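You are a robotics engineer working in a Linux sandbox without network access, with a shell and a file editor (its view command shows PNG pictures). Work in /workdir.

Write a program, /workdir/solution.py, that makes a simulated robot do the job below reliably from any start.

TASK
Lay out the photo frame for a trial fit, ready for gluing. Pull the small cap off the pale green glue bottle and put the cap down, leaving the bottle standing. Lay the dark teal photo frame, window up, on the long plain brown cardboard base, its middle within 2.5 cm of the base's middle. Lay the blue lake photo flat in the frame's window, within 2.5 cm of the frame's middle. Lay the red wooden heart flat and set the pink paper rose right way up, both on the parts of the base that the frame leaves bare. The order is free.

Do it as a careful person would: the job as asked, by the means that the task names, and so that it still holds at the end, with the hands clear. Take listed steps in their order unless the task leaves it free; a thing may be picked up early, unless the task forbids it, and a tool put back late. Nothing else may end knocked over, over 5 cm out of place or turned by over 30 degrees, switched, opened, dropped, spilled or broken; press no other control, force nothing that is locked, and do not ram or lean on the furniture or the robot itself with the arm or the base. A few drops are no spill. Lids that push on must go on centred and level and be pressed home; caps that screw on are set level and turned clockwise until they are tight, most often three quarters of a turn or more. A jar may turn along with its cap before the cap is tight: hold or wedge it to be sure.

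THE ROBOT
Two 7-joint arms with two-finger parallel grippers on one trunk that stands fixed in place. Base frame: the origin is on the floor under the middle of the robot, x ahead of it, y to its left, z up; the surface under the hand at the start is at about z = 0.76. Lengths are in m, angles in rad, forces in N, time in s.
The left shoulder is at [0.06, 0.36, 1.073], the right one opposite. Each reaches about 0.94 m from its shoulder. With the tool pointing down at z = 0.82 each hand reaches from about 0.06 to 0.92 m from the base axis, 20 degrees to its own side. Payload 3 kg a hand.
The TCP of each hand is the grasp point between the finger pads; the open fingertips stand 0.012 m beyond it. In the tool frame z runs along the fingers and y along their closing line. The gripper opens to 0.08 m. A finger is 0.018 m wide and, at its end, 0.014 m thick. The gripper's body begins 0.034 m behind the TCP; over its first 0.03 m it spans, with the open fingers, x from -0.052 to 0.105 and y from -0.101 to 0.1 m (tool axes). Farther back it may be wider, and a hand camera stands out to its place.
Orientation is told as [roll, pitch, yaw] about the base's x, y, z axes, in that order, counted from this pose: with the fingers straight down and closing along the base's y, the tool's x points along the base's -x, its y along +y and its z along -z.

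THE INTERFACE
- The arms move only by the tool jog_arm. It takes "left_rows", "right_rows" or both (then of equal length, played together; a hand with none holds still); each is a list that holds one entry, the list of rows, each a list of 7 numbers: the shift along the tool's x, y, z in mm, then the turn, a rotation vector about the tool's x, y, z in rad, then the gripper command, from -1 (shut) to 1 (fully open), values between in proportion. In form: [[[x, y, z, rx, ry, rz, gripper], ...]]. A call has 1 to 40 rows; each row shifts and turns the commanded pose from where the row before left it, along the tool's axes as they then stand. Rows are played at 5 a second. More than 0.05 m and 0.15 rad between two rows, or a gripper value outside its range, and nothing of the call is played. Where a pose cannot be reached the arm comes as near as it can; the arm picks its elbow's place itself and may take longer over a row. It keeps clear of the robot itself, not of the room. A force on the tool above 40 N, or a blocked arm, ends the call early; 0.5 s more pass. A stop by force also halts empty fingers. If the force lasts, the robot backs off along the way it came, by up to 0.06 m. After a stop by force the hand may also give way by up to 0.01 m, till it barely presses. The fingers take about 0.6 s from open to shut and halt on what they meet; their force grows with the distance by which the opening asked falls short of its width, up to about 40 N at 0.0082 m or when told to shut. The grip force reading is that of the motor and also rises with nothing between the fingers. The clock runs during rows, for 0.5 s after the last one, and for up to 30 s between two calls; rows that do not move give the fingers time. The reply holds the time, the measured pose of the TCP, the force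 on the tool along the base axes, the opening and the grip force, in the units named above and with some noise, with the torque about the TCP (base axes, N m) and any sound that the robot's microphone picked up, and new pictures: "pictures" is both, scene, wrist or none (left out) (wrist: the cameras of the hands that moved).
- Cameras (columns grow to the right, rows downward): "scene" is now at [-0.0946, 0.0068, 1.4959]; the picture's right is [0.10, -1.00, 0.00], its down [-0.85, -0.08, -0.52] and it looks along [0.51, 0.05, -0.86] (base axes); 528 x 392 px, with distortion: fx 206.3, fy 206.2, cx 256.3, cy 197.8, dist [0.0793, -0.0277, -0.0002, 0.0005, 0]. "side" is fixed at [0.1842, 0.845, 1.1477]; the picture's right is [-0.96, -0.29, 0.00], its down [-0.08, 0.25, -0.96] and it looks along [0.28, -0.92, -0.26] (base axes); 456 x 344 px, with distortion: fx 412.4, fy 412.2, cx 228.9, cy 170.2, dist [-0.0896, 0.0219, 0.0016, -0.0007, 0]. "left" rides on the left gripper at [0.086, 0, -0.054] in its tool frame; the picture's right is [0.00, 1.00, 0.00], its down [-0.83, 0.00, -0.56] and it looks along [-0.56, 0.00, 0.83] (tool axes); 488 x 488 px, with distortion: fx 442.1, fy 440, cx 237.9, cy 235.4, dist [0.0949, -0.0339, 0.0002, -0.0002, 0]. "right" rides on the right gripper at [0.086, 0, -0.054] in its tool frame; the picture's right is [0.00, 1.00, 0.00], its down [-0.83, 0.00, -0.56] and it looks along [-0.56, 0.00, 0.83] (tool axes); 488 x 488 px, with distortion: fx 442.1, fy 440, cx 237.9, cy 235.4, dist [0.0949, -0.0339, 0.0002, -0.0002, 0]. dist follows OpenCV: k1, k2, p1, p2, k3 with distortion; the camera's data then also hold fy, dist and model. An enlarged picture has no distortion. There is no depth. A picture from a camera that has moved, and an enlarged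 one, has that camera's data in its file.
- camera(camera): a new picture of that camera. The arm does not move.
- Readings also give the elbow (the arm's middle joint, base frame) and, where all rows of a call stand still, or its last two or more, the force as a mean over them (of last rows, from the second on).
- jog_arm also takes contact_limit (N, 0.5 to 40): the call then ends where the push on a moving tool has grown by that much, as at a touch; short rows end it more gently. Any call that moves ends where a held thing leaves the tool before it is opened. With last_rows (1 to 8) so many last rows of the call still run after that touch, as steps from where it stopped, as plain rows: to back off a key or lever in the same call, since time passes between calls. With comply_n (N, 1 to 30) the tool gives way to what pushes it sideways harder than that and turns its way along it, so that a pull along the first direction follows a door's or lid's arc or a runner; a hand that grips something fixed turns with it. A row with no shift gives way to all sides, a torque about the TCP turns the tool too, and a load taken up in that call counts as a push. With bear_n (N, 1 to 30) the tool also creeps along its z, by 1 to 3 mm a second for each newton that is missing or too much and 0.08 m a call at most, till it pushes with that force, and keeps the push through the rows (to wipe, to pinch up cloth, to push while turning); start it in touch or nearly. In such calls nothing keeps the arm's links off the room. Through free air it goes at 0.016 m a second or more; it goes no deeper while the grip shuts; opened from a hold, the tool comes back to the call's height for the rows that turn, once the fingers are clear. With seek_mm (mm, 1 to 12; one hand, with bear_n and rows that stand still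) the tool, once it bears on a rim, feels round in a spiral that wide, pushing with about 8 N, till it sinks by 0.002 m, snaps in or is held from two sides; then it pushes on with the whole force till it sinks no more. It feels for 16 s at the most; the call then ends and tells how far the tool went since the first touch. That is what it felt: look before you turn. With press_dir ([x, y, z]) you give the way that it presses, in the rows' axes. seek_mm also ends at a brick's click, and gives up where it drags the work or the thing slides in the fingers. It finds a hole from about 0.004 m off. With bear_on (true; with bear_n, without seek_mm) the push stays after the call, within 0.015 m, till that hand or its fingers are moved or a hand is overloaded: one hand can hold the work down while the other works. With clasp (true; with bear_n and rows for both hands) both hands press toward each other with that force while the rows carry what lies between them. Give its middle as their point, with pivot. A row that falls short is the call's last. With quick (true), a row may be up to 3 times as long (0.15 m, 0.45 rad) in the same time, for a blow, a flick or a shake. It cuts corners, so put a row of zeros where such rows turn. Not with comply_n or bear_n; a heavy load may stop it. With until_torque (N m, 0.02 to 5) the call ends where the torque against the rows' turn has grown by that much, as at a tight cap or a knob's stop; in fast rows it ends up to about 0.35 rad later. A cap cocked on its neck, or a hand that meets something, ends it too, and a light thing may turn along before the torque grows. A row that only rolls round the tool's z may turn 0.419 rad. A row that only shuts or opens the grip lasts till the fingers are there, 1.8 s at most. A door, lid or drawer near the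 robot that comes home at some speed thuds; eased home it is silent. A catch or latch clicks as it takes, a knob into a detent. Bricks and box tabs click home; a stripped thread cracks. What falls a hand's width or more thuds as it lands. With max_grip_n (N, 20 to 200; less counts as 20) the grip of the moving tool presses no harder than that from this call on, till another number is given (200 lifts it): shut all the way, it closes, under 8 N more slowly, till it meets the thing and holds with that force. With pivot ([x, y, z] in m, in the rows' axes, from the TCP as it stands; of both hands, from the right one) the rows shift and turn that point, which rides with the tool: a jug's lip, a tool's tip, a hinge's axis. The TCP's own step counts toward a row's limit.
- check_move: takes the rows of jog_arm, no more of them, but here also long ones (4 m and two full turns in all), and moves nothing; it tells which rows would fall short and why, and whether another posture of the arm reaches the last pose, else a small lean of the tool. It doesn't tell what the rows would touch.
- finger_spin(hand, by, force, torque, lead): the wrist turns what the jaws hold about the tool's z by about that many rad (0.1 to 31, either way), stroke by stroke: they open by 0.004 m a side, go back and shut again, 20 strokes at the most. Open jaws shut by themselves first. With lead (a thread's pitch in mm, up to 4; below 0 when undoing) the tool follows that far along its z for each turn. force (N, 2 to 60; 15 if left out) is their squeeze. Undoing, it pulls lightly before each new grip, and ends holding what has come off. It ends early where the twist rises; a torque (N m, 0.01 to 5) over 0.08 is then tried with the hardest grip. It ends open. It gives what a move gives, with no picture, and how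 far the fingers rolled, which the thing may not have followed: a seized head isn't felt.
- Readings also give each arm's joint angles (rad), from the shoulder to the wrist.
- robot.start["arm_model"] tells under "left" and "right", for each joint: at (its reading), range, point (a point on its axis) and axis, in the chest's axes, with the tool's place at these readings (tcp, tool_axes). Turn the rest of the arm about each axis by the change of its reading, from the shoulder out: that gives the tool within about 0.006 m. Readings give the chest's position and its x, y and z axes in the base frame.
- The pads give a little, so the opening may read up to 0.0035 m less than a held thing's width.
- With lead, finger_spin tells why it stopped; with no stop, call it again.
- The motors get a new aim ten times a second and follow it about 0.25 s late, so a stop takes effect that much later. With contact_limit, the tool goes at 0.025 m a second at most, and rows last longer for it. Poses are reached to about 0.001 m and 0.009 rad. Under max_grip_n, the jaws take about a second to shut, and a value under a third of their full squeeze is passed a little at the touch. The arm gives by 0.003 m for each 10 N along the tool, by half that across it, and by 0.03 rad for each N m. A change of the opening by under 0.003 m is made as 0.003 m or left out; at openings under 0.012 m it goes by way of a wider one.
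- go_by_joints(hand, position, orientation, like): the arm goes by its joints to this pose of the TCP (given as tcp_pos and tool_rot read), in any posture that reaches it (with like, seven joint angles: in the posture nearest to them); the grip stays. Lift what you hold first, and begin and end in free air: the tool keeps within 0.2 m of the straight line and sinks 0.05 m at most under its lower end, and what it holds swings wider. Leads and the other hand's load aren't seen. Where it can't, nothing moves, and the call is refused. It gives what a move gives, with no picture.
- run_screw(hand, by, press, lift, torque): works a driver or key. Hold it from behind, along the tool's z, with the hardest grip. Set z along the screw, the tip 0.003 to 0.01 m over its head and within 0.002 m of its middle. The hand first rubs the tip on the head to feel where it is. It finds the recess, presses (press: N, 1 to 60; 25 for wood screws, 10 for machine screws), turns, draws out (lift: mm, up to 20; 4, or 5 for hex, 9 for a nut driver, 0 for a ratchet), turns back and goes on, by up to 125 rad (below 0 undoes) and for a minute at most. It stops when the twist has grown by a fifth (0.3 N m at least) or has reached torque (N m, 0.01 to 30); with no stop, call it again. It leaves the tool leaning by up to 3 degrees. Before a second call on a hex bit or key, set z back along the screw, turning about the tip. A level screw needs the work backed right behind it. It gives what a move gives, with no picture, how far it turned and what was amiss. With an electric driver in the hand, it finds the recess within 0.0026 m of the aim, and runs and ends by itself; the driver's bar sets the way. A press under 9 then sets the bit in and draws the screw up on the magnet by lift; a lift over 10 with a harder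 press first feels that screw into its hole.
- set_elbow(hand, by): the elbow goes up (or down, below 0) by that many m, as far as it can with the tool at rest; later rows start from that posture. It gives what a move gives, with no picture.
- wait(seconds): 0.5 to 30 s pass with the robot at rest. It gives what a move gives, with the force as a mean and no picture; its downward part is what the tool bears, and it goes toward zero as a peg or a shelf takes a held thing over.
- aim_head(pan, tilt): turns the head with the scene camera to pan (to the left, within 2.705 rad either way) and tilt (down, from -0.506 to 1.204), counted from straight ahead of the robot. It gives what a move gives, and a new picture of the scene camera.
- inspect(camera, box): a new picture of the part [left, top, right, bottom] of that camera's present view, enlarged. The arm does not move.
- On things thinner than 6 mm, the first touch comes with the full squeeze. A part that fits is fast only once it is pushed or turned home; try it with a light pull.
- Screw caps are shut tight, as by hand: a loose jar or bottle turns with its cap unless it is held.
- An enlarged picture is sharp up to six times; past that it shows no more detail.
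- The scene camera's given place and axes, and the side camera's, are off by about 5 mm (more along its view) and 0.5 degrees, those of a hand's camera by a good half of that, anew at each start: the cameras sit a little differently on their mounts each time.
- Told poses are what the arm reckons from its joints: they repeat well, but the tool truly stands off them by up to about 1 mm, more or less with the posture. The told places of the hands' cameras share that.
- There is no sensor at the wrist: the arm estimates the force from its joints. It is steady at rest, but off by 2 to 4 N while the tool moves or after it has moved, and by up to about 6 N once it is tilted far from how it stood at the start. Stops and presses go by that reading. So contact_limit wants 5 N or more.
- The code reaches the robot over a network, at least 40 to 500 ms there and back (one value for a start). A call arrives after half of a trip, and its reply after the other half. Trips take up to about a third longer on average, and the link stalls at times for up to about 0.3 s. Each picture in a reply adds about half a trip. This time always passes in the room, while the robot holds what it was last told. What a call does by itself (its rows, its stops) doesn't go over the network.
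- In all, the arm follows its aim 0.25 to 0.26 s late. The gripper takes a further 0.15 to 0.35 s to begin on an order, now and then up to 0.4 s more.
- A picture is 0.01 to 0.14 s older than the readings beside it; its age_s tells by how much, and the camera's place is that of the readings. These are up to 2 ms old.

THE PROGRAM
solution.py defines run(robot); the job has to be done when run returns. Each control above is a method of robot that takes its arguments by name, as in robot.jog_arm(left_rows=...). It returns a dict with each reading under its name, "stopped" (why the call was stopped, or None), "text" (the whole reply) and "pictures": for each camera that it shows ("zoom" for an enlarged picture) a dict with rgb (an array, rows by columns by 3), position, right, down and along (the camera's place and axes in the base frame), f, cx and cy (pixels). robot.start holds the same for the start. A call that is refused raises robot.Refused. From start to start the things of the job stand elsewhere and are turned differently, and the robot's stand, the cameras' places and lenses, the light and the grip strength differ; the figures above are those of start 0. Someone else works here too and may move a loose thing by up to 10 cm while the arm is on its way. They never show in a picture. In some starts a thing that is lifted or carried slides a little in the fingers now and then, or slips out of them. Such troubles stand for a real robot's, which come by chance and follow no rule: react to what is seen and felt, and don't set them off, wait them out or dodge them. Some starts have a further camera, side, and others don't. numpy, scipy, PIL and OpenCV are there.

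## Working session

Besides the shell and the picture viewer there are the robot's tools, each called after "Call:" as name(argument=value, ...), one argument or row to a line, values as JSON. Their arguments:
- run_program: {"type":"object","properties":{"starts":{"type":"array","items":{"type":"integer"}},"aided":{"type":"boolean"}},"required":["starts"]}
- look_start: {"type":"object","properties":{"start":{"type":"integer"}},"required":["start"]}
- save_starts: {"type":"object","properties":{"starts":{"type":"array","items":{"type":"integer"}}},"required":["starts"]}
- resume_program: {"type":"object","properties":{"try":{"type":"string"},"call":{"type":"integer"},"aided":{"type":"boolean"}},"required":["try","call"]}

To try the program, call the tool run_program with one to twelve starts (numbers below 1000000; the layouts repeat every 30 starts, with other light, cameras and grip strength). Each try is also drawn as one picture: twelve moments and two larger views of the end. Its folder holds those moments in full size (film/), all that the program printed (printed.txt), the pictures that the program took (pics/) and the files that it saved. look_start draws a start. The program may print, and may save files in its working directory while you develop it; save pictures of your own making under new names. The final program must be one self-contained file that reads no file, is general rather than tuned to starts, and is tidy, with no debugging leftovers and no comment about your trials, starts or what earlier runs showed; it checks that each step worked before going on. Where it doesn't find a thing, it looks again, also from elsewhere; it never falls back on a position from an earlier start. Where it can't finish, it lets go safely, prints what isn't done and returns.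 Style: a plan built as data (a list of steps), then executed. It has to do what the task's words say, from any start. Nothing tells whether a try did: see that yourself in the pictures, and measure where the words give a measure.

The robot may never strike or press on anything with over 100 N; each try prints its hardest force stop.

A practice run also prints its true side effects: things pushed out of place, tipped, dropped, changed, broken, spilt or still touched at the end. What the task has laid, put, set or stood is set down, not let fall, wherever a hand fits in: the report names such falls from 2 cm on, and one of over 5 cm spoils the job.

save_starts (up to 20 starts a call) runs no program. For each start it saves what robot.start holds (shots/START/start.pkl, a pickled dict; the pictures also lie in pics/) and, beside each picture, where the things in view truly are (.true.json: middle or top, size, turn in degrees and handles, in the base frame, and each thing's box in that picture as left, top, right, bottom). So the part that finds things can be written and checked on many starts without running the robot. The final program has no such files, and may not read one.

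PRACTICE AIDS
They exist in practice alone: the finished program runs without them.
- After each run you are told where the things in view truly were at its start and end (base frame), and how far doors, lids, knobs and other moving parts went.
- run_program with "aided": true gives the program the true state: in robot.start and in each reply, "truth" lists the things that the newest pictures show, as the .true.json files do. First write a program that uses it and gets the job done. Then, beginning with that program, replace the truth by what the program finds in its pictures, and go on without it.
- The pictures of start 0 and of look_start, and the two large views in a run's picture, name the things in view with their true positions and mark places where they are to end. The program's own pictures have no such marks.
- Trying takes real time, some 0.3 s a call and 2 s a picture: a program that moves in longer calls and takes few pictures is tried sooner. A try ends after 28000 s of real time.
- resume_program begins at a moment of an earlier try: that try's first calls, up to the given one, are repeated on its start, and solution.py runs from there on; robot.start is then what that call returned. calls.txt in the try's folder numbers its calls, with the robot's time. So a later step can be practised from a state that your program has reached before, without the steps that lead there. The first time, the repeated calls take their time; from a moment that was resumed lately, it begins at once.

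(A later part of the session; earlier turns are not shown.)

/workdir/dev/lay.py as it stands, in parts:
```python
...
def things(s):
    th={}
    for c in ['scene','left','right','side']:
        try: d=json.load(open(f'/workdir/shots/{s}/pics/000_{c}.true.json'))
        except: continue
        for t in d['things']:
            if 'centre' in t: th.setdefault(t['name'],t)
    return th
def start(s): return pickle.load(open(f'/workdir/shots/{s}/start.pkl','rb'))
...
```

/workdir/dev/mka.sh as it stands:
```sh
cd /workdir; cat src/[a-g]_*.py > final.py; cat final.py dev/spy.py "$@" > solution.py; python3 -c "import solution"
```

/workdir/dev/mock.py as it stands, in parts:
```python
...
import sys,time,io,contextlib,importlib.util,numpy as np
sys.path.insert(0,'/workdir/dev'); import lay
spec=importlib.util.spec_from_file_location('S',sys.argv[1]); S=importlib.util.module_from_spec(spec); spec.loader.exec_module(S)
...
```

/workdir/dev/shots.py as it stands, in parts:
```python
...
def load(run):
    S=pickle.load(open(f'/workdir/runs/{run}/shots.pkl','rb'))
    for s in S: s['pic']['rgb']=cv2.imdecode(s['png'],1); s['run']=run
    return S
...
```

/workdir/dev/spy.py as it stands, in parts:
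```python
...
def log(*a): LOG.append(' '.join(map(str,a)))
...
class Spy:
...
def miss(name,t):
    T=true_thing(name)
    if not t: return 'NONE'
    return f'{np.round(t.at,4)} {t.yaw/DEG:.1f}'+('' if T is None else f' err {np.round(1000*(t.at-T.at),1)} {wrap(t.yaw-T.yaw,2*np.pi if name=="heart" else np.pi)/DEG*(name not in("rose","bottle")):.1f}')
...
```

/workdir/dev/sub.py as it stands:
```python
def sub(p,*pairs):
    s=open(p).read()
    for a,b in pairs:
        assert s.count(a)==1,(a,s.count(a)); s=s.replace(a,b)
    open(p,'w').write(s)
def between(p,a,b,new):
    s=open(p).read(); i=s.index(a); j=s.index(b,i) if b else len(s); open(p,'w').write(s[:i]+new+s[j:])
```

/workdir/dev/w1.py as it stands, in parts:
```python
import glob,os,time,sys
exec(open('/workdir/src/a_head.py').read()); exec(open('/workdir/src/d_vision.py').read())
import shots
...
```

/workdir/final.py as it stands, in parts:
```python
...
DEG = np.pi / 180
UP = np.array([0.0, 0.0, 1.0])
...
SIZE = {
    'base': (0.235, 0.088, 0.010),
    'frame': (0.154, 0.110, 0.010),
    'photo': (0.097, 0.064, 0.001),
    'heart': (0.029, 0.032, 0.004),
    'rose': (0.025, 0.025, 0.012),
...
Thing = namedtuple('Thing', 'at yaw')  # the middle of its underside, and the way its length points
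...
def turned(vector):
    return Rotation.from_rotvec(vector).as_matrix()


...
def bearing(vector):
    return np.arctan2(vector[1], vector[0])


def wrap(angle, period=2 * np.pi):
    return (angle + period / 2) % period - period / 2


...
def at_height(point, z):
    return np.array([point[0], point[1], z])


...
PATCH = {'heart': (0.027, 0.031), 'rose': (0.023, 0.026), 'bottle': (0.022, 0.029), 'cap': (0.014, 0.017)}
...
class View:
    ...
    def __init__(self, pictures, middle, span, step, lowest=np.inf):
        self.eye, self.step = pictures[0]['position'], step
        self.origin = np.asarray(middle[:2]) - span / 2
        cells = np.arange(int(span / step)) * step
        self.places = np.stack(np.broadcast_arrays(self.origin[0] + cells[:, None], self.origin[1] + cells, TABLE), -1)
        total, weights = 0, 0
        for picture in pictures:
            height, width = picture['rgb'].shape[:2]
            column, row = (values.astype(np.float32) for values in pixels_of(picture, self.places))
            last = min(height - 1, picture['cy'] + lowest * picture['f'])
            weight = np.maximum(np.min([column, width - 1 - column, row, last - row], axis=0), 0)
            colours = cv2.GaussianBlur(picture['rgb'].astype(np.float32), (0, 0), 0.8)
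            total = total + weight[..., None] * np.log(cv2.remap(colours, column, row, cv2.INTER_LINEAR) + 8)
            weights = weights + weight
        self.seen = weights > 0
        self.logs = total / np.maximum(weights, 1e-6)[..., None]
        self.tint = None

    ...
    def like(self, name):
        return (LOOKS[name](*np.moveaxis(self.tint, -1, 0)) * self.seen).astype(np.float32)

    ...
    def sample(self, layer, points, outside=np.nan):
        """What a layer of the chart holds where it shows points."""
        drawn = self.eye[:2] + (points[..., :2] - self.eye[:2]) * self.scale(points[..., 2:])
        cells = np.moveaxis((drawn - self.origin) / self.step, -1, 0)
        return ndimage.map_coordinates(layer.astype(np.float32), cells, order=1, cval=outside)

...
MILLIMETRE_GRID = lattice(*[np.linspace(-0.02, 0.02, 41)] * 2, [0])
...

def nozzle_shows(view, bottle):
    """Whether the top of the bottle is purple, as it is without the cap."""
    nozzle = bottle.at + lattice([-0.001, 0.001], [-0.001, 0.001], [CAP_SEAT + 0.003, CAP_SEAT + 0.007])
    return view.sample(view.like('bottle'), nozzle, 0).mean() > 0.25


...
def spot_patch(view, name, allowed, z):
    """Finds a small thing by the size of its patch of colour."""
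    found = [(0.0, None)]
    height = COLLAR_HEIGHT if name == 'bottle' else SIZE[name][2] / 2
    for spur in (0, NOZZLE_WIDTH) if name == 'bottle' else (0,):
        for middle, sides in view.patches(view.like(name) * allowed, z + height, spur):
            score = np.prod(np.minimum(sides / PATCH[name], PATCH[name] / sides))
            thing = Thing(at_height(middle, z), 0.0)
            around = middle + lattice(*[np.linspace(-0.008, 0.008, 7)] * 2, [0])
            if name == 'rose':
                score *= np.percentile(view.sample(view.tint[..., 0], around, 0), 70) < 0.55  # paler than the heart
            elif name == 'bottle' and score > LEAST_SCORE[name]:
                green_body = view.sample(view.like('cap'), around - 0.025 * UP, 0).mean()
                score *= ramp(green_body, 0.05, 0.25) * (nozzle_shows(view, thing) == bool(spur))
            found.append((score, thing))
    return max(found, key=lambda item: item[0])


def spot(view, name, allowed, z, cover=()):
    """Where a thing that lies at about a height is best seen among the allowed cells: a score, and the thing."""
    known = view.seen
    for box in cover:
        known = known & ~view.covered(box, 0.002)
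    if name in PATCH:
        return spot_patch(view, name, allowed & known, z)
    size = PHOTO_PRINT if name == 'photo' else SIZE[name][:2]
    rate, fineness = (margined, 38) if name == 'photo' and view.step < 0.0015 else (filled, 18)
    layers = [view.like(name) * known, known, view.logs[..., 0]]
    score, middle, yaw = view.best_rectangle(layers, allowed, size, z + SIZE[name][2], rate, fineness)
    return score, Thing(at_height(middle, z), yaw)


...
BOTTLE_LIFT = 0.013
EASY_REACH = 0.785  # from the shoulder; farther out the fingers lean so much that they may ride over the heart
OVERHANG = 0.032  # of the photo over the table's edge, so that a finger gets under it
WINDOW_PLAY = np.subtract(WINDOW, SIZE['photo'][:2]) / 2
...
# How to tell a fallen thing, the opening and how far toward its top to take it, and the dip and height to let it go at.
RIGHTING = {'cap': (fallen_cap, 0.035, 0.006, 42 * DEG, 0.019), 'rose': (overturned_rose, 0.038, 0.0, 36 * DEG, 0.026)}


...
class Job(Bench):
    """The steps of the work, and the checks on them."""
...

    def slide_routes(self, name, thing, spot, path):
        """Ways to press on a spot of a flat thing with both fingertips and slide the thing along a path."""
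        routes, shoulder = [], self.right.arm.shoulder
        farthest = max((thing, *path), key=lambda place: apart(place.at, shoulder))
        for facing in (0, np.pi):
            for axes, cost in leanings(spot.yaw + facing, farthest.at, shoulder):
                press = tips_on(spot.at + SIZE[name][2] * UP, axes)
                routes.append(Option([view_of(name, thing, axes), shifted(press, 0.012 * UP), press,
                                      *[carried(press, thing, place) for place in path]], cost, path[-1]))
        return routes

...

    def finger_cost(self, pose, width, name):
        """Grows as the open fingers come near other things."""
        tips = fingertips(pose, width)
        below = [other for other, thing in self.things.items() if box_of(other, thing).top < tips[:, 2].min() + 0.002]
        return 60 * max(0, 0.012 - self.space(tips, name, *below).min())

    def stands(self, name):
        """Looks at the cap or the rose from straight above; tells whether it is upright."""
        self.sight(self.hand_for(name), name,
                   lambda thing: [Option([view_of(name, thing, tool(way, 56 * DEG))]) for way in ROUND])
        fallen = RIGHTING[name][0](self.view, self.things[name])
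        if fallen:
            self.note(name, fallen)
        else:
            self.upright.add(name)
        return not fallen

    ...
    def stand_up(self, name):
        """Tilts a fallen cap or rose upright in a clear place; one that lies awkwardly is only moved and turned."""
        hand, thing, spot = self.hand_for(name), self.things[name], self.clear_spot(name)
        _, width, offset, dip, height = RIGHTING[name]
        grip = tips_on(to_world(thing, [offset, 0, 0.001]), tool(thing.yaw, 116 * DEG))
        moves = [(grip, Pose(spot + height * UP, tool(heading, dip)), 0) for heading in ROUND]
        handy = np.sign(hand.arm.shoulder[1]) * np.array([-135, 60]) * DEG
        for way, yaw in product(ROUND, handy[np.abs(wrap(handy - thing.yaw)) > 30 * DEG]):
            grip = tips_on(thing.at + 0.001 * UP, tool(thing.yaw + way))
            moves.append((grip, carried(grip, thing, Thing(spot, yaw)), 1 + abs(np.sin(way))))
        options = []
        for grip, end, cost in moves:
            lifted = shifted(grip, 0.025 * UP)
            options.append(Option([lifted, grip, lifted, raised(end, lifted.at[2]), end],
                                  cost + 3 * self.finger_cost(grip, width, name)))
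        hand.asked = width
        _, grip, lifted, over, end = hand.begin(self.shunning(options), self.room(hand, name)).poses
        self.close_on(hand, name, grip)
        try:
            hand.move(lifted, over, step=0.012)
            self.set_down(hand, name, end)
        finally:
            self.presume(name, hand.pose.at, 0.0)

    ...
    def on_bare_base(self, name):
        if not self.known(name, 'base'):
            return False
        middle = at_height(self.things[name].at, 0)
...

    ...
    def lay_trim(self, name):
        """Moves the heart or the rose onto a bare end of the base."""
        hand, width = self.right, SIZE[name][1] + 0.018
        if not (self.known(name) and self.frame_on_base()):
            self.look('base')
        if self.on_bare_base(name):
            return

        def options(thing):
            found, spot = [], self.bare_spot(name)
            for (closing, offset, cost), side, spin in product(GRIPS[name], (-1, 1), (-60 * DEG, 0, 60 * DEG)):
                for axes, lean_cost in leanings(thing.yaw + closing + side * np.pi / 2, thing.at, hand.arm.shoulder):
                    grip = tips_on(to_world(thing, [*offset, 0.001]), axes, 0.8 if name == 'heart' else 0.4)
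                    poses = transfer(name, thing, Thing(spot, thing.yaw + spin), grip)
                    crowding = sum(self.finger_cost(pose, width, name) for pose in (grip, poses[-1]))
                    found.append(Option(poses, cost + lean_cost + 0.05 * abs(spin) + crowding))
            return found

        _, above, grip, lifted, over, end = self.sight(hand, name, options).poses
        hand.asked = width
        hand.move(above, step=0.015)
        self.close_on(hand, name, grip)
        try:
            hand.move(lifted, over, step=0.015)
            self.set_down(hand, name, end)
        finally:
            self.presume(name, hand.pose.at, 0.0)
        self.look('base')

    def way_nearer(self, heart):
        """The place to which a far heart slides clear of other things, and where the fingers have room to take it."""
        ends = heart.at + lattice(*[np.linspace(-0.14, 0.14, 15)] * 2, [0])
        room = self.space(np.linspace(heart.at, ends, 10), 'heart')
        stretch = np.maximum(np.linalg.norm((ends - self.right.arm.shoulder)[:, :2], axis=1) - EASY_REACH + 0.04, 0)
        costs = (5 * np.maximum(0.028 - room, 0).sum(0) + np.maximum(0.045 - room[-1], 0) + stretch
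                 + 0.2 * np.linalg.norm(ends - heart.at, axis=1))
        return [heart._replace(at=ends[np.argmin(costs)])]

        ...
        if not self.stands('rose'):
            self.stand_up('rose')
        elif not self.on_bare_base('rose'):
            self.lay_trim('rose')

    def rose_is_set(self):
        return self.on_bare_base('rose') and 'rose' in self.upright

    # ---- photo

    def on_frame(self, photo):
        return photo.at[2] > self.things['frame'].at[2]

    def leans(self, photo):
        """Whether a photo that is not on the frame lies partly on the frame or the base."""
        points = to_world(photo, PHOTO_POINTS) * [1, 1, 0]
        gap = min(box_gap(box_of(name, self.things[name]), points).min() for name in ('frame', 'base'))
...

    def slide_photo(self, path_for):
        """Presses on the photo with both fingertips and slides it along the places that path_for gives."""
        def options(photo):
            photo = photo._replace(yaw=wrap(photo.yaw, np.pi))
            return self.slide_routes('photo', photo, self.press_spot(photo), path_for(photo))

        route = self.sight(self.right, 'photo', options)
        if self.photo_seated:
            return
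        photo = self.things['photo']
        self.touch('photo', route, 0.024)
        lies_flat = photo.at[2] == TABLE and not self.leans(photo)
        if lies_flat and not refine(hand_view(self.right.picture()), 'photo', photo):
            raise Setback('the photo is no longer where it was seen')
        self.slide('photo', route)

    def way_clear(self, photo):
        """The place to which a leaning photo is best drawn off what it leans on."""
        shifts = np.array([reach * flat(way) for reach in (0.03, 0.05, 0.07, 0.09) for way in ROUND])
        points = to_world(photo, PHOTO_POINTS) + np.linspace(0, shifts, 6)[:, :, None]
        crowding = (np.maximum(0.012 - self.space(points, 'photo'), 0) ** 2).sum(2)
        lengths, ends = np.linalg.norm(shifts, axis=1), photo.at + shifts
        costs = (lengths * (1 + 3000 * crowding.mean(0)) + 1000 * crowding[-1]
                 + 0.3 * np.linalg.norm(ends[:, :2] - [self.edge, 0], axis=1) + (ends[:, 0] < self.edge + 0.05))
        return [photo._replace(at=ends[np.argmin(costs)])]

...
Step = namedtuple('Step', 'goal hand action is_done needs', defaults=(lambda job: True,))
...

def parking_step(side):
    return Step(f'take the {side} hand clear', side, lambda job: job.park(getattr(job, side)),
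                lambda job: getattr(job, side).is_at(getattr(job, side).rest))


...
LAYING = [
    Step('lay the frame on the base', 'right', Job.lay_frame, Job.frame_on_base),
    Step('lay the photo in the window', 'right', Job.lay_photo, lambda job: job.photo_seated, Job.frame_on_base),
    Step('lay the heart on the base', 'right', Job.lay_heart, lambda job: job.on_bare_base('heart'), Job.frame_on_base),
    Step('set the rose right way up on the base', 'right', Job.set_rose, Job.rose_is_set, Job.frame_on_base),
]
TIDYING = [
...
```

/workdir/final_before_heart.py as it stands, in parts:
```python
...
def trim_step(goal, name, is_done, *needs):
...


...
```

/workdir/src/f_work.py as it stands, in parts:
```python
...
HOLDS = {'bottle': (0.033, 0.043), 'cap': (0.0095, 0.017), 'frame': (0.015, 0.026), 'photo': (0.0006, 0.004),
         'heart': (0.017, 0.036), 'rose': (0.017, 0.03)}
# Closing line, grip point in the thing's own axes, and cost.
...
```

```bash
cd /workdir; cat > /tmp/ed.py <<'E'
import sys; sys.path.insert(0,'/workdir/dev')
from sub import *
old=open('final_before_heart.py').read()
def cut(a,b): i=old.index(a); return old[i:old.index(b,i)]
F='src/f_work.py'
between(F,'    def slide_routes','    def finger_cost','')
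between(F,'    def slide_photo','    def way_clear',cut('    def slide_photo','    def way_clear'))
between(F,'    def way_nearer','    # ---- photo','''    def set_trim(self, name):
        if not self.stands(name):
            self.stand_up(name)
        elif not self.on_bare_base(name):
            self.lay_trim(name)

    def trim_is_set(self, name):
        return self.on_bare_base(name) and name in self.upright

''')
sub(F,
('''EASY_REACH = 0.785  # from the shoulder; farther out the fingers lean so much that they may ride over the heart
''',''),
('''RIGHTING = {'cap': (fallen_cap, 0.035, 0.006, 42 * DEG, 0.019), 'rose': (overturned_rose, 0.038, 0.0, 36 * DEG, 0.026)}
''','''RIGHTING = {'cap': (fallen_cap, 0.035, 0.006, 42 * DEG, 0.019), 'rose': (overturned_rose, 0.038, 0.0, 36 * DEG, 0.026),
            'heart': (heart_on_edge, 0.05, 0.0, 42 * DEG, 0.017)}
'''),
('''"""Looks at the cap or the rose from straight above; tells whether it is upright."""''','''"""Looks at a small thing from straight above; tells whether it is the right way up."""'''),
('''"""Tilts a fallen cap or rose upright in a clear place; one that lies awkwardly is only moved and turned."""''',
 '''"""Tilts a small thing the right way up in a clear place; one that lies awkwardly is only moved and turned."""'''),
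('''        hand, width = self.right, SIZE[name][1] + 0.018
''','''        hand, width = self.right, SIZE[name][1] + 0.018
        toward_edge = 0.8 if name == 'heart' else 0.4  # higher up, leaning fingers would ride over the thin heart
'''),
("axes, 0.8 if name == 'heart' else 0.4)","axes, toward_edge)"),
)
sub('src/d_vision.py',
('''def nozzle_shows(''','''def heart_on_edge(view, heart):
    """The heart, with its yaw square to its faces, if from straight above it shows as a narrow bar."""
    red = (view.sample(view.like('heart'), heart.at + MILLIMETRE_GRID + 0.01 * UP, 0) > 0.5) + 1e-6
    spreads, ways = np.linalg.eigh(np.cov(MILLIMETRE_GRID[:, :2].T, aweights=red))
    yaw = 135 * DEG + wrap(bearing(ways[:, 0]) - 135 * DEG, np.pi)
    return Thing(heart.at + red @ MILLIMETRE_GRID / red.sum(), yaw) if np.sqrt(spreads[0]) < 0.005 else None


def nozzle_shows('''),
('''            score = np.prod(np.minimum(sides / PATCH[name], PATCH[name] / sides))
            thing = Thing(at_height(middle, z), 0.0)
''','''            fits = np.minimum(sides / PATCH[name], PATCH[name] / sides)
            score, thing = np.prod(fits), Thing(at_height(middle, z), 0.0)
'''),
('''            elif name == 'bottle' and score''','''            elif name == 'heart' and view.is_close:
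                score = max(score, 0.65 * fits[1])  # it may stand on its edge
            elif name == 'bottle' and score'''),
("name == 'photo' and view.step < 0.0015","name == 'photo' and view.is_close"),
("        self.eye, self.step = pictures[0]['position'], step\n","        self.eye, self.step, self.is_close = pictures[0]['position'], step, step < 0.0015\n"))
sub('src/g_plan.py',
('''def parking_step''','''def trim_step(goal, name):
    return Step(goal, 'right', lambda job: job.set_trim(name), lambda job: job.trim_is_set(name), Job.frame_on_base)


def parking_step'''),
('''    Step('lay the heart on the base', 'right', Job.lay_heart, lambda job: job.on_bare_base('heart'), Job.frame_on_base),
    Step('set the rose right way up on the base', 'right', Job.set_rose, Job.rose_is_set, Job.frame_on_base),
''','''    trim_step('lay the heart flat on the base', 'heart'),
    trim_step('set the rose right way up on the base', 'rose'),
'''))
E
python3 /tmp/ed.py; sh dev/mka.sh; awk 'length>120' final.py; diff final_before_heart.py final.py; grep -n "0.0015" src/d_vision.py
```

```text
464c464
<         self.eye, self.step = pictures[0]['position'], step
---
>         self.eye, self.step, self.is_close = pictures[0]['position'], step, step < 0.0015
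669a670,677
> def heart_on_edge(view, heart):
>     """The heart, with its yaw square to its faces, if from straight above it shows as a narrow bar."""
>     red = (view.sample(view.like('heart'), heart.at + MILLIMETRE_GRID + 0.01 * UP, 0) > 0.5) + 1e-6
>     spreads, ways = np.linalg.eigh(np.cov(MILLIMETRE_GRID[:, :2].T, aweights=red))
>     yaw = 135 * DEG + wrap(bearing(ways[:, 0]) - 135 * DEG, np.pi)
>     return Thing(heart.at + red @ MILLIMETRE_GRID / red.sum(), yaw) if np.sqrt(spreads[0]) < 0.005 else None
> 
> 
689,690c697,698
<             score = np.prod(np.minimum(sides / PATCH[name], PATCH[name] / sides))
<             thing = Thing(at_height(middle, z), 0.0)
---
>             fits = np.minimum(sides / PATCH[name], PATCH[name] / sides)
>             score, thing = np.prod(fits), Thing(at_height(middle, z), 0.0)
693a702,703
>             elif name == 'heart' and view.is_close:
>                 score = max(score, 0.65 * fits[1])  # it may stand on its edge
709c719
<     rate, fineness = (margined, 38) if name == 'photo' and view.step < 0.0015 else (filled, 18)
---
>     rate, fineness = (margined, 38) if name == 'photo' and view.is_close else (filled, 18)
782c792
<     """Upright tool axes and, for a place far from or close to the shoulder, leaning ones; with their costs."""
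---
>     """Tool axes that reach a place, with their costs: leaning is dear, the more so if it slants the camera's view."""
784,785c794,796
<     leans = [0, 12, 24] if reach > 0.73 else [0, -12] if reach < 0.33 else [0]
<     return [(tool(heading, (90 - outward * lean) * DEG), abs(lean) / 40) for lean in leans]
---
>     leans = [12, 24, 36] if reach > 0.84 else [0, 12, 24] if reach > 0.73 else [0] if reach > 0.33 else [0, -12]
>     return [(tool(heading, (90 - outward * lean) * DEG), abs(lean) / 40 + max(-outward * lean, 0) / 60)
>             for lean in leans]
1027c1038
< GRIPS = {'heart': [(90 * DEG, (0.006, 0), 0.1), (45 * DEG, (0.002, 0.0035), 0), (-45 * DEG, (0.002, -0.0035), 0)],
---
> GRIPS = {'heart': [(90 * DEG, (0.0055, 0), 0.1), (45 * DEG, (0.002, 0.0035), 0), (-45 * DEG, (0.002, -0.0035), 0)],
1030c1041,1042
< RIGHTING = {'cap': (fallen_cap, 0.035, 0.006, 42 * DEG, 0.019), 'rose': (overturned_rose, 0.038, 0.0, 36 * DEG, 0.026)}
---
> RIGHTING = {'cap': (fallen_cap, 0.035, 0.006, 42 * DEG, 0.019), 'rose': (overturned_rose, 0.038, 0.0, 36 * DEG, 0.026),
>             'heart': (heart_on_edge, 0.05, 0.0, 42 * DEG, 0.017)}
1033,1034c1045,1046
< def tips_on(point, axes):
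<     """The pose that has the lowest edge of the fingertips at a point."""
---
> def tips_on(point, axes, toward_edge=0.4):
>     """The pose that has the fingertips on a point; of leaning ones, a part that far toward their low edge."""
1037c1049
<     over = axes @ [0.4 * tilted * low_side, 0, FINGERTIP]
---
>     over = axes @ [toward_edge * tilted * low_side, 0, FINGERTIP]
1088c1100
<         """Takes a small thing with the fingertips just off what it lies on."""
---
>         """Takes a small thing with the fingertips just off what it lies on; a grip that fails is shunned next time."""
1090a1103
>         self.poor_views.append(grip.axes)
1092d1104
<             self.poor_views.append(grip.axes)
1095a1108
>         self.poor_views.pop()
1123c1136
<         """Looks at the cap or the rose from straight above; tells whether it is upright."""
---
>         """Looks at a small thing from straight above; tells whether it is the right way up."""
1142c1155
<         """Tilts a fallen cap or rose upright in a clear place; one that lies awkwardly is only moved and turned."""
---
>         """Tilts a small thing the right way up in a clear place; one that lies awkwardly is only moved and turned."""
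1404a1418
>         toward_edge = 0.8 if name == 'heart' else 0.4  # higher up, leaning fingers would ride over the thin heart
1414c1428
<                     grip = tips_on(to_world(thing, [*offset, 0.001]), axes)
---
>                     grip = tips_on(to_world(thing, [*offset, 0.001]), axes, toward_edge)
1431,1435c1445,1449
<     def set_rose(self):
<         if not self.stands('rose'):
<             self.stand_up('rose')
<         elif not self.on_bare_base('rose'):
<             self.lay_trim('rose')
---
>     def set_trim(self, name):
>         if not self.stands(name):
>             self.stand_up(name)
>         elif not self.on_bare_base(name):
>             self.lay_trim(name)
1437,1438c1451,1452
<     def rose_is_set(self):
<         return self.on_bare_base('rose') and 'rose' in self.upright
---
>     def trim_is_set(self, name):
>         return self.on_bare_base(name) and name in self.upright
1608,1609c1622,1628
< def trim_step(goal, name, is_done, *needs):
<     return Step(goal, 'right', lambda job: job.lay_trim(name), lambda job: is_done(job, name), *needs)
---
> def clearing_step(name):
>     return Step(f"move the {name} out of the frame's way", 'right', lambda job: job.lay_trim(name),
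>                 lambda job: job.off_frame_place(name))
> 
> 
> def trim_step(goal, name):
>     return Step(goal, 'right', lambda job: job.set_trim(name), lambda job: job.trim_is_set(name), Job.frame_on_base)
1625,1628c1644
< CLEARING = [
<     trim_step("move the heart out of the frame's way", 'heart', Job.off_frame_place),
<     trim_step("move the rose out of the frame's way", 'rose', Job.off_frame_place),
< ]
---
> CLEARING = [clearing_step('heart'), clearing_step('rose')]
1632,1633c1648,1649
<     trim_step('lay the heart on the base', 'heart', Job.on_bare_base, Job.frame_on_base),
<     Step('set the rose right way up on the base', 'right', Job.set_rose, Job.rose_is_set, Job.frame_on_base),
---
>     trim_step('lay the heart flat on the base', 'heart'),
>     trim_step('set the rose right way up on the base', 'rose'),
62:        self.eye, self.step, self.is_close = pictures[0]['position'], step, step < 0.0015
168:        sides = (clear * (np.abs(levers @ fit - miss) < 0.0015)).reshape(4, -1).sum(1) / np.maximum(in_view, 3)
174:        solid = (smooth(evidence, 0.0015 / self.step) > 0.5).astype(np.uint8)
```

```bash
cd /workdir; cat > dev/exp_edge.py <<'E'


# ======== experiment: resumed with the heart on its edge
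_spy_init=Spy.__init__
def spy_init(s,robot):
    _spy_init(s,robot)
    if 'arm_model' not in s.start:
        s.start={**pickle.load(open('/workdir/shots/15/start.pkl','rb')),**s.start}
Spy.__init__=spy_init
_stands=Job.stands
def stands(self,name):
    r=_stands(self,name); log(' STANDS',name,r,miss(name,self.things[name])); return r
Job.stands=stands
PLAN=PLAN[:2]+2*[LAYING[0],LAYING[2]]
E
sh dev/mka.sh dev/exp_edge.py; sed -n 30,36p runs/039_start15/calls.txt | cut -c1-150;  sed -n 72,76p runs/039_start15/calls.txt | cut -c1-150
```

```text
30 58.0 s jog_arm
31 62.3 s jog_arm
32 65.1 s jog_arm
33 66.5 s jog_arm
34 68.9 s jog_arm
35 69.0 s camera
36 74.1 s go_by_joints
72 143.8 s jog_arm
73 145.3 s jog_arm
74 147.7 s jog_arm
75 147.8 s camera
```

Call:
resume_program(
  try="039_start15",
  call=73,
)

```text
start 15: the program ran to its end; ended at 265 s after 63 calls; force stops 0; side effects: none; picture: runs/040_start15/film.png
truly, at the start (base frame, m): glue bottle middle [0.886, 0.096, 0.824], turned 71.0 degrees; photo frame middle [0.526, 0.093, 0.765], turned -90.0 degrees; cardboard base top [0.68, -0.21, 0.77], turned -4.0 degrees; lake photo middle [0.8, -0.06, 0.761], its own corners [[0.748, -0.034, 0.76], [0.756, -0.098, 0.76], [0.852, -0.086, 0.76], [0.844, -0.023, 0.76]], 100% lying open; wooden heart middle [0.851, -0.245, 0.762], turned 12.0 degrees; cardboard base middle [0.679, -0.212, 0.765], turned 0.0 degrees; rolled paper rose middle [0.54, -0.276, 0.766], turned -3.0 degrees; glue bottle cap middle [0.886, 0.096, 0.88], turned 71.0 degrees; poppies photo middle [0.775, 0.46, 0.762], its own corners [[0.732, 0.499, 0.76], [0.722, 0.436, 0.76], [0.818, 0.421, 0.76], [0.828, 0.484, 0.76]], 100% lying open; cardboard dress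 cut-out middle [0.855, 0.235, 0.762], turned -85.0 degrees; cardboard strut middle [0.9, 0.31, 0.762], turned -102.0 degrees
truly, at the end (base frame, m): glue bottle middle [0.886, 0.096, 0.824], turned 71.0 degrees; photo frame middle [0.681, -0.208, 0.775], turned -95.0 degrees; cardboard base top [0.679, -0.21, 0.77], turned -4.0 degrees; lake photo middle [0.8, -0.06, 0.761], its own corners [[0.748, -0.034, 0.76], [0.756, -0.098, 0.76], [0.852, -0.086, 0.76], [0.844, -0.023, 0.76]], 100% lying open; wooden heart middle [0.682, -0.126, 0.772], turned 137.0 degrees; cardboard base middle [0.678, -0.212, 0.765], turned 0.0 degrees; rolled paper rose middle [0.54, -0.276, 0.766], turned -3.0 degrees; glue bottle cap middle [0.886, 0.096, 0.88], turned 71.0 degrees; masking tape roll middle [0.98, -0.25, 0.769], turned -90.0 degrees; cardboard dress cut-out middle [0.855, 0.235, 0.762], turned -85.0 degrees
truly, parts that move: printer print key slides from 0 (shut) to 2 (open) mm: -0 at the start, -0 to -0 on the way, -0 at the end; printer power key slides from 0 (shut) to 2 (open) mm: -0 at the start, -0 to -0 on the way, -0 at the end
Not done: pull the cap off and put it down; lay the photo in the window; set the rose right way up on the base; take the right hand clear; see that the cap stands.
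```

Call:
resume_program(
  try="039_start15",
  call=33,
)

```text
start 15: the program ran to its end; ended at 399 s after 153 calls; force stops 0; side effects: none; picture: runs/041_start15/film.png
truly, at the start (base frame, m): glue bottle middle [0.886, 0.096, 0.824], turned 71.0 degrees; photo frame middle [0.526, 0.093, 0.765], turned -90.0 degrees; cardboard base top [0.68, -0.21, 0.77], turned -4.0 degrees; lake photo middle [0.8, -0.06, 0.761], its own corners [[0.748, -0.034, 0.76], [0.756, -0.098, 0.76], [0.852, -0.086, 0.76], [0.844, -0.023, 0.76]], 100% lying open; wooden heart middle [0.851, -0.245, 0.762], turned 12.0 degrees; cardboard base middle [0.679, -0.212, 0.765], turned 0.0 degrees; rolled paper rose middle [0.54, -0.276, 0.766], turned -3.0 degrees; glue bottle cap middle [0.886, 0.096, 0.88], turned 71.0 degrees; poppies photo middle [0.775, 0.46, 0.762], its own corners [[0.732, 0.499, 0.76], [0.722, 0.436, 0.76], [0.818, 0.421, 0.76], [0.828, 0.484, 0.76]], 100% lying open; cardboard dress cut-out middle [0.855, 0.235, 0.762], turned -85.0 degrees; cardboard strut middle [0.9, 0.31, 0.762], turned -102.0 degrees
truly, at the end (base frame, m): glue bottle middle [0.886, 0.096, 0.824], turned 71.0 degrees; photo frame middle [0.681, -0.208, 0.775], turned -95.0 degrees; cardboard base top [0.68, -0.21, 0.77], turned -4.0 degrees; lake photo middle [0.8, -0.06, 0.761], its own corners [[0.748, -0.034, 0.76], [0.756, -0.098, 0.76], [0.852, -0.086, 0.76], [0.844, -0.023, 0.76]], 100% lying open; wooden heart middle [0.666, -0.295, 0.772], turned 134.0 degrees; cardboard base middle [0.679, -0.212, 0.765], turned 0.0 degrees; rolled paper rose middle [0.54, -0.276, 0.766], turned -3.0 degrees; masking tape roll middle [0.98, -0.25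, 0.769], turned -90.0 degrees; green paper sheet middle [0.85, -0.568, 0.762], its own corners [[0.741, -0.423, 0.761], [0.749, -0.718, 0.77], [0.959, -0.712, 0.774], [0.951, -0.417, 0.761]], 100% lying open; glue bottle cap middle [0.886, 0.096, 0.88], turned 71.0 degrees
truly, parts that move: printer print key slides from 0 (shut) to 2 (open) mm: -0 at the start, -0 to -0 on the way, -0 at the end; printer power key slides from 0 (shut) to 2 (open) mm: -0 at the start, -0 to -0 on the way, -0 at the end
Trying to lay the heart flat on the base: the heart is not in the fingers (opening 0.0036 m).
Trying to lay the heart flat on the base: the heart is not in the fingers (opening 0.0036 m).
Trying to lay the heart flat on the base: the heart is not in the fingers (opening 0.0036 m).
Trying to lay the heart flat on the base: the heart is not in the fingers (opening 0.0036 m).
Trying to lay the heart flat on the base: the heart is not in the fingers (opening 0.0036 m).
Trying to lay the heart flat on the base: the heart is not in the fingers (opening 0.0036 m).
Trying to lay the heart flat on the base: the heart is not in the fingers (opening 0.0036 m).
Trying to lay the heart flat on the base: the heart is not in the fingers (opening 0.0036 m).
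Trying to lay the heart flat on the base: the heart is not in the fingers (opening 0.0036 m).
Trying to lay the heart flat on the base: the heart is not in the fingers (opening 0.0000 m).
Not done: pull the cap off and put it down; lay the photo in the window; set the rose right way up on the base; take the right hand clear; see that the cap stands.
```

```bash
cd /workdir; grep -E "STEP|STANDS|see .* heart|PRINT|n=4 p=\[[^]]*0\.7[789]" runs/040_start15/log.txt | cut -c1-150; echo; grep -E "STEP|STANDS|see .* heart|PRINT|n=4 p=\[[^]]*0\.7[789]" runs/041_start15/log.txt | cut -c1-150 | head -70
```

```text
STEP look over the table 0
STEP true the cameras 6
STEP lay the heart flat on the base 13
 see 21 heart 0.64 [ 0.6865 -0.1292  0.77  ] 249.0 
 see 23 heart 0.61 [ 0.6823 -0.1321  0.77  ] 72.0 
 STANDS heart False [ 0.683  -0.1303  0.77  ] 69.9
  29 t=190.3 jog r n=4 p=[0.6826, -0.1307, 0.7828] F=[0.5, 0.3, 1.2] op=0.0277 
 see 36 heart 0.60 [ 0.5855 -0.0905  0.76  ] 144.0 
 STANDS heart False [ 0.5839 -0.0896  0.76  ] 135.0
  42 t=222.7 jog r n=4 p=[0.5824, -0.0889, 0.7757] F=[0.7, 0.0, -1.6] op=0.0274 
 see 48 heart 0.88 [ 0.582  -0.0872  0.76  ] 345.0 
 STANDS heart True [ 0.582  -0.0872  0.76  ] 345.0
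 see 50 heart 0.92 [ 0.5816 -0.0872  0.76  ] 348.0 
  55 t=249.8 jog r n=4 p=[0.5833, -0.0907, 0.7727] F=[-1.0, -0.1, 1.6] op=0.0271 
 see 61 heart 0.93 [ 0.6829 -0.1235  0.77  ] 48.0 
 see 63 heart 0.87 [ 0.6823 -0.1223  0.77  ] 45.0 
 STANDS heart True [ 0.6823 -0.1223  0.77  ] 45.0
PRINT Not done: pull the cap off and put it down; lay the photo in the window; set the rose right way up on the base; take the right hand clear; see t

STEP look over the table 0
STEP true the cameras 6
STEP lay the heart flat on the base 13
 see 21 heart 0.00 NONE 
 see 23 heart 0.55 [ 0.8156 -0.2856  0.76  ] 72.0 
 see 25 heart 0.60 [ 0.8059 -0.2848  0.76  ] 57.0 
 STANDS heart False [ 0.8073 -0.2836  0.76  ] 54.9
  26 t=105.1 jog r n=4 p=[0.795, -0.2507, 0.9703] F=[-0.2, 1.1, -1.6] op=0.0502 
  31 t=120.3 jog r n=4 p=[0.8073, -0.2839, 0.773] F=[-0.2, 0.4, 2.4] op=0.0036 
PRINT Trying to lay the heart flat on the base: the heart is not in the fingers (opening 0.0036 m).
  32 t=121.7 jog r n=4 p=[0.8073, -0.2839, 0.773] F=[-0.1, 0.4, 2.4] op=0.0036 
 see 36 heart 0.60 [ 0.8094 -0.2845  0.76  ] 87.0 
 STANDS heart False [ 0.8098 -0.2828  0.76  ] 84.8
  42 t=145.8 jog r n=4 p=[0.8094, -0.2828, 0.7724] F=[-0.9, 1.1, 0.0] op=0.0036 
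PRINT Trying to lay the heart flat on the base: the heart is not in the fingers (opening 0.0036 m).
  43 t=147.2 jog r n=4 p=[0.8094, -0.2828, 0.7724] F=[-1.0, 1.0, -0.2] op=0.0036 
 see 48 heart 0.60 [ 0.8104 -0.282   0.76  ] 201.0 
 STANDS heart False [ 0.809  -0.2828  0.76  ] 204.0
  54 t=176.4 jog r n=4 p=[0.8095, -0.2826, 0.7727] F=[-1.0, -0.3, 2.6] op=0.0036 
PRINT Trying to lay the heart flat on the base: the heart is not in the fingers (opening 0.0036 m).
  55 t=177.8 jog r n=4 p=[0.8095, -0.2825, 0.7727] F=[-1.2, -0.3, 2.6] op=0.0036 
 see 59 heart 0.61 [ 0.7999 -0.2836  0.76  ] 87.0 
 STANDS heart False [ 0.8004 -0.282   0.76  ] 83.9
  65 t=201.2 jog r n=4 p=[0.8, -0.2823, 0.7736] F=[-0.8, 0.2, 1.6] op=0.0036 
PRINT Trying to lay the heart flat on the base: the heart is not in the fingers (opening 0.0036 m).
  66 t=202.6 jog r n=4 p=[0.8, -0.2823, 0.7736] F=[-0.9, 0.2, 1.6] op=0.0036 
 see 70 heart 0.59 [ 0.7976 -0.2833  0.76  ] 27.0 
 STANDS heart False [ 0.7994 -0.2829  0.76  ] 203.1
  71 t=211.3 jog r n=4 p=[0.7799, -0.3168, 0.97] F=[0.3, -2.3, 0.3] op=0.0498 
  76 t=226.8 jog r n=4 p=[0.7988, -0.2832, 0.7731] F=[-0.5, 2.3, 0.6] op=0.0036 
PRINT Trying to lay the heart flat on the base: the heart is not in the fingers (opening 0.0036 m).
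  77 t=228.2 jog r n=4 p=[0.7988, -0.2832, 0.7731] F=[-0.5, 2.4, 0.4] op=0.0036 
 see 81 heart 0.60 [ 0.7923 -0.2848  0.76  ] 87.0 
 STANDS heart False [ 0.7927 -0.2832  0.76  ] 83.4
  82 t=238.3 jog r n=4 p=[0.7787, -0.3167, 0.9694] F=[0.6, -1.5, -1.2] op=0.0502 
  88 t=258.0 jog r n=4 p=[0.7925, -0.2828, 0.7725] F=[-0.5, 0.5, 0.9] op=0.0036 
PRINT Trying to lay the heart flat on the base: the heart is not in the fingers (opening 0.0036 m).
  89 t=259.4 jog r n=4 p=[0.7925, -0.2828, 0.7725] F=[-0.5, 0.5, 0.8] op=0.0036 
STEP lay the heart flat on the base 91
 see 93 heart 0.59 [ 0.7919 -0.2838  0.76  ] 87.0 
 STANDS heart False [ 0.792  -0.2822  0.76  ] 84.7
  99 t=281.8 jog r n=4 p=[0.7929, -0.282, 0.7724] F=[-0.6, 1.2, 0.4] op=0.0036 
PRINT Trying to lay the heart flat on the base: the heart is not in the fingers (opening 0.0036 m).
  100 t=283.2 jog r n=4 p=[0.7929, -0.282, 0.7724] F=[-0.5, 1.2, 0.7] op=0.0036 
 see 104 heart 0.60 [ 0.7959 -0.2804  0.76  ] 231.0 
 STANDS heart False [ 0.7947 -0.2817  0.76  ] 54.8
  105 t=292.1 jog r n=4 p=[0.7922, -0.2423, 0.9689] F=[-0.4, 1.7, -0.9] op=0.0502 
  110 t=307.3 jog r n=4 p=[0.7951, -0.2812, 0.7728] F=[-0.1, -0.5, 0.9] op=0.0036 
PRINT Trying to lay the heart flat on the base: the heart is not in the fingers (opening 0.0036 m).
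  111 t=308.7 jog r n=4 p=[0.795, -0.2812, 0.7728] F=[-0.2, -0.5, 0.9] op=0.0036 
 see 115 heart 0.59 [ 0.797  -0.2808  0.76  ] 261.0 
 STANDS heart False [ 0.7963 -0.2824  0.76  ] 84.7
  116 t=318.2 jog r n=4 p=[0.7946, -0.3213, 0.9697] F=[0.3, -2.0, 0.1] op=0.0495 
  121 t=333.1 jog r n=4 p=[0.7965, -0.2819, 0.7727] F=[0.0, 0.9, 0.4] op=0.0036 
PRINT Trying to lay the heart flat on the base: the heart is not in the fingers (opening 0.0036 m).
  122 t=334.5 jog r n=4 p=[0.7965, -0.2818, 0.7727] F=[0.1, 1.0, 0.5] op=0.0036 
 see 126 heart 0.59 [ 0.799  -0.2828  0.76  ] 231.0 
 STANDS heart False [ 0.798  -0.2841  0.76  ] 54.7
  133 t=362.7 jog r n=4 p=[0.7982, -0.2849, 0.7725] F=[-1.2, 0.3, 1.1] op=0.0 
PRINT Trying to lay the heart flat on the base: the heart is not in the fingers (opening 0.0000 m).
  134 t=364.1 jog r n=4 p=[0.7982, -0.2849, 0.7725] F=[-1.2, 0.4, 1.0] op=0.0 
 see 138 heart 0.90 [ 0.7738 -0.3067  0.76  ] 42.0 
 STANDS heart True [ 0.7738 -0.3067  0.76  ] 42.0
 see 140 heart 0.93 [ 0.7745 -0.3078  0.76  ] 42.0 
  141 t=376.5 jog r n=4 p=[0.7787, -0.3099, 0.7981] F=[0.7, 0.5, 1.7] op=0.0498 
  145 t=385.3 jog r n=4 p=[0.7787, -0.3097, 0.7725] F=[-0.3, 0.4, 2.1] op=0.0271 
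 see 151 heart 0.90 [ 0.6679 -0.2926  0.77  ] 45.0 
 see 153 heart 0.87 [ 0.6677 -0.2923  0.77  ] 42.0 
 STANDS heart True [ 0.6677 -0.2923  0.77  ] 42.0
PRINT Not done: pull the cap off and put it down; lay the photo in the window; set the rose right way up on the base; take the right hand clear; see t
```

```bash
cd /workdir; cat > /tmp/ed.py <<'E'
import sys; sys.path.insert(0,'/workdir/dev')
from sub import *
sub('src/f_work.py',("'heart': (0.017, 0.036)","'heart': (0.003, 0.036)"))
sub('src/d_vision.py',("0.65 * fits[1]","0.7 * fits[1]"))
E
python3 /tmp/ed.py; sh dev/mka.sh; time sh dev/mk2.sh 0 90; sh dev/mka.sh dev/exp_edge.py
```

```text
90 runs: sim 305.167 calls 207.744 swings 4.48889 at limit 9
real	4m19.752s
user	7m48.896s
sys	0m22.755s
```

Call:
resume_program(
  try="039_start15",
  call=33,
)

```text
start 15: the program ran to its end; ended at 192 s after 64 calls; force stops 0; side effects: none; picture: runs/042_start15/film.png
truly, at the start (base frame, m): glue bottle middle [0.886, 0.096, 0.824], turned 71.0 degrees; photo frame middle [0.526, 0.093, 0.765], turned -90.0 degrees; cardboard base top [0.68, -0.21, 0.77], turned -4.0 degrees; lake photo middle [0.8, -0.06, 0.761], its own corners [[0.748, -0.034, 0.76], [0.756, -0.098, 0.76], [0.852, -0.086, 0.76], [0.844, -0.023, 0.76]], 100% lying open; wooden heart middle [0.851, -0.245, 0.762], turned 12.0 degrees; cardboard base middle [0.679, -0.212, 0.765], turned 0.0 degrees; rolled paper rose middle [0.54, -0.276, 0.766], turned -3.0 degrees; glue bottle cap middle [0.886, 0.096, 0.88], turned 71.0 degrees; poppies photo middle [0.775, 0.46, 0.762], its own corners [[0.732, 0.499, 0.76], [0.722, 0.436, 0.76], [0.818, 0.421, 0.76], [0.828, 0.484, 0.76]], 100% lying open; cardboard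 dress cut-out middle [0.855, 0.235, 0.762], turned -85.0 degrees; cardboard strut middle [0.9, 0.31, 0.762], turned -102.0 degrees
truly, at the end (base frame, m): glue bottle middle [0.886, 0.096, 0.824], turned 71.0 degrees; photo frame middle [0.681, -0.208, 0.775], turned -95.0 degrees; cardboard base top [0.68, -0.21, 0.77], turned -4.0 degrees; lake photo middle [0.8, -0.06, 0.761], its own corners [[0.748, -0.034, 0.76], [0.756, -0.098, 0.76], [0.852, -0.086, 0.76], [0.844, -0.023, 0.76]], 100% lying open; wooden heart middle [0.665, -0.293, 0.772], turned -38.0 degrees; cardboard base middle [0.679, -0.212, 0.765], turned 0.0 degrees; rolled paper rose middle [0.54, -0.276, 0.766], turned -3.0 degrees; green paper sheet middle [0.85, -0.568, 0.762], its own corners [[0.741, -0.423, 0.761], [0.749, -0.718, 0.77], [0.959, -0.712, 0.774], [0.951, -0.417, 0.761]], 100% lying open; masking tape roll middle [0.98, -0.25, 0.769], turned -90.0 degrees; ruler middle [1.015, -0.6, 0.761], turned -91.0 degrees
Not done: pull the cap off and put it down; lay the photo in the window; set the rose right way up on the base; take the right hand clear; see that the cap stands.
```

```bash
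cd /workdir; sh dev/mka.sh; cp final.py final_after_heart.py
```

```text
(no output)
```

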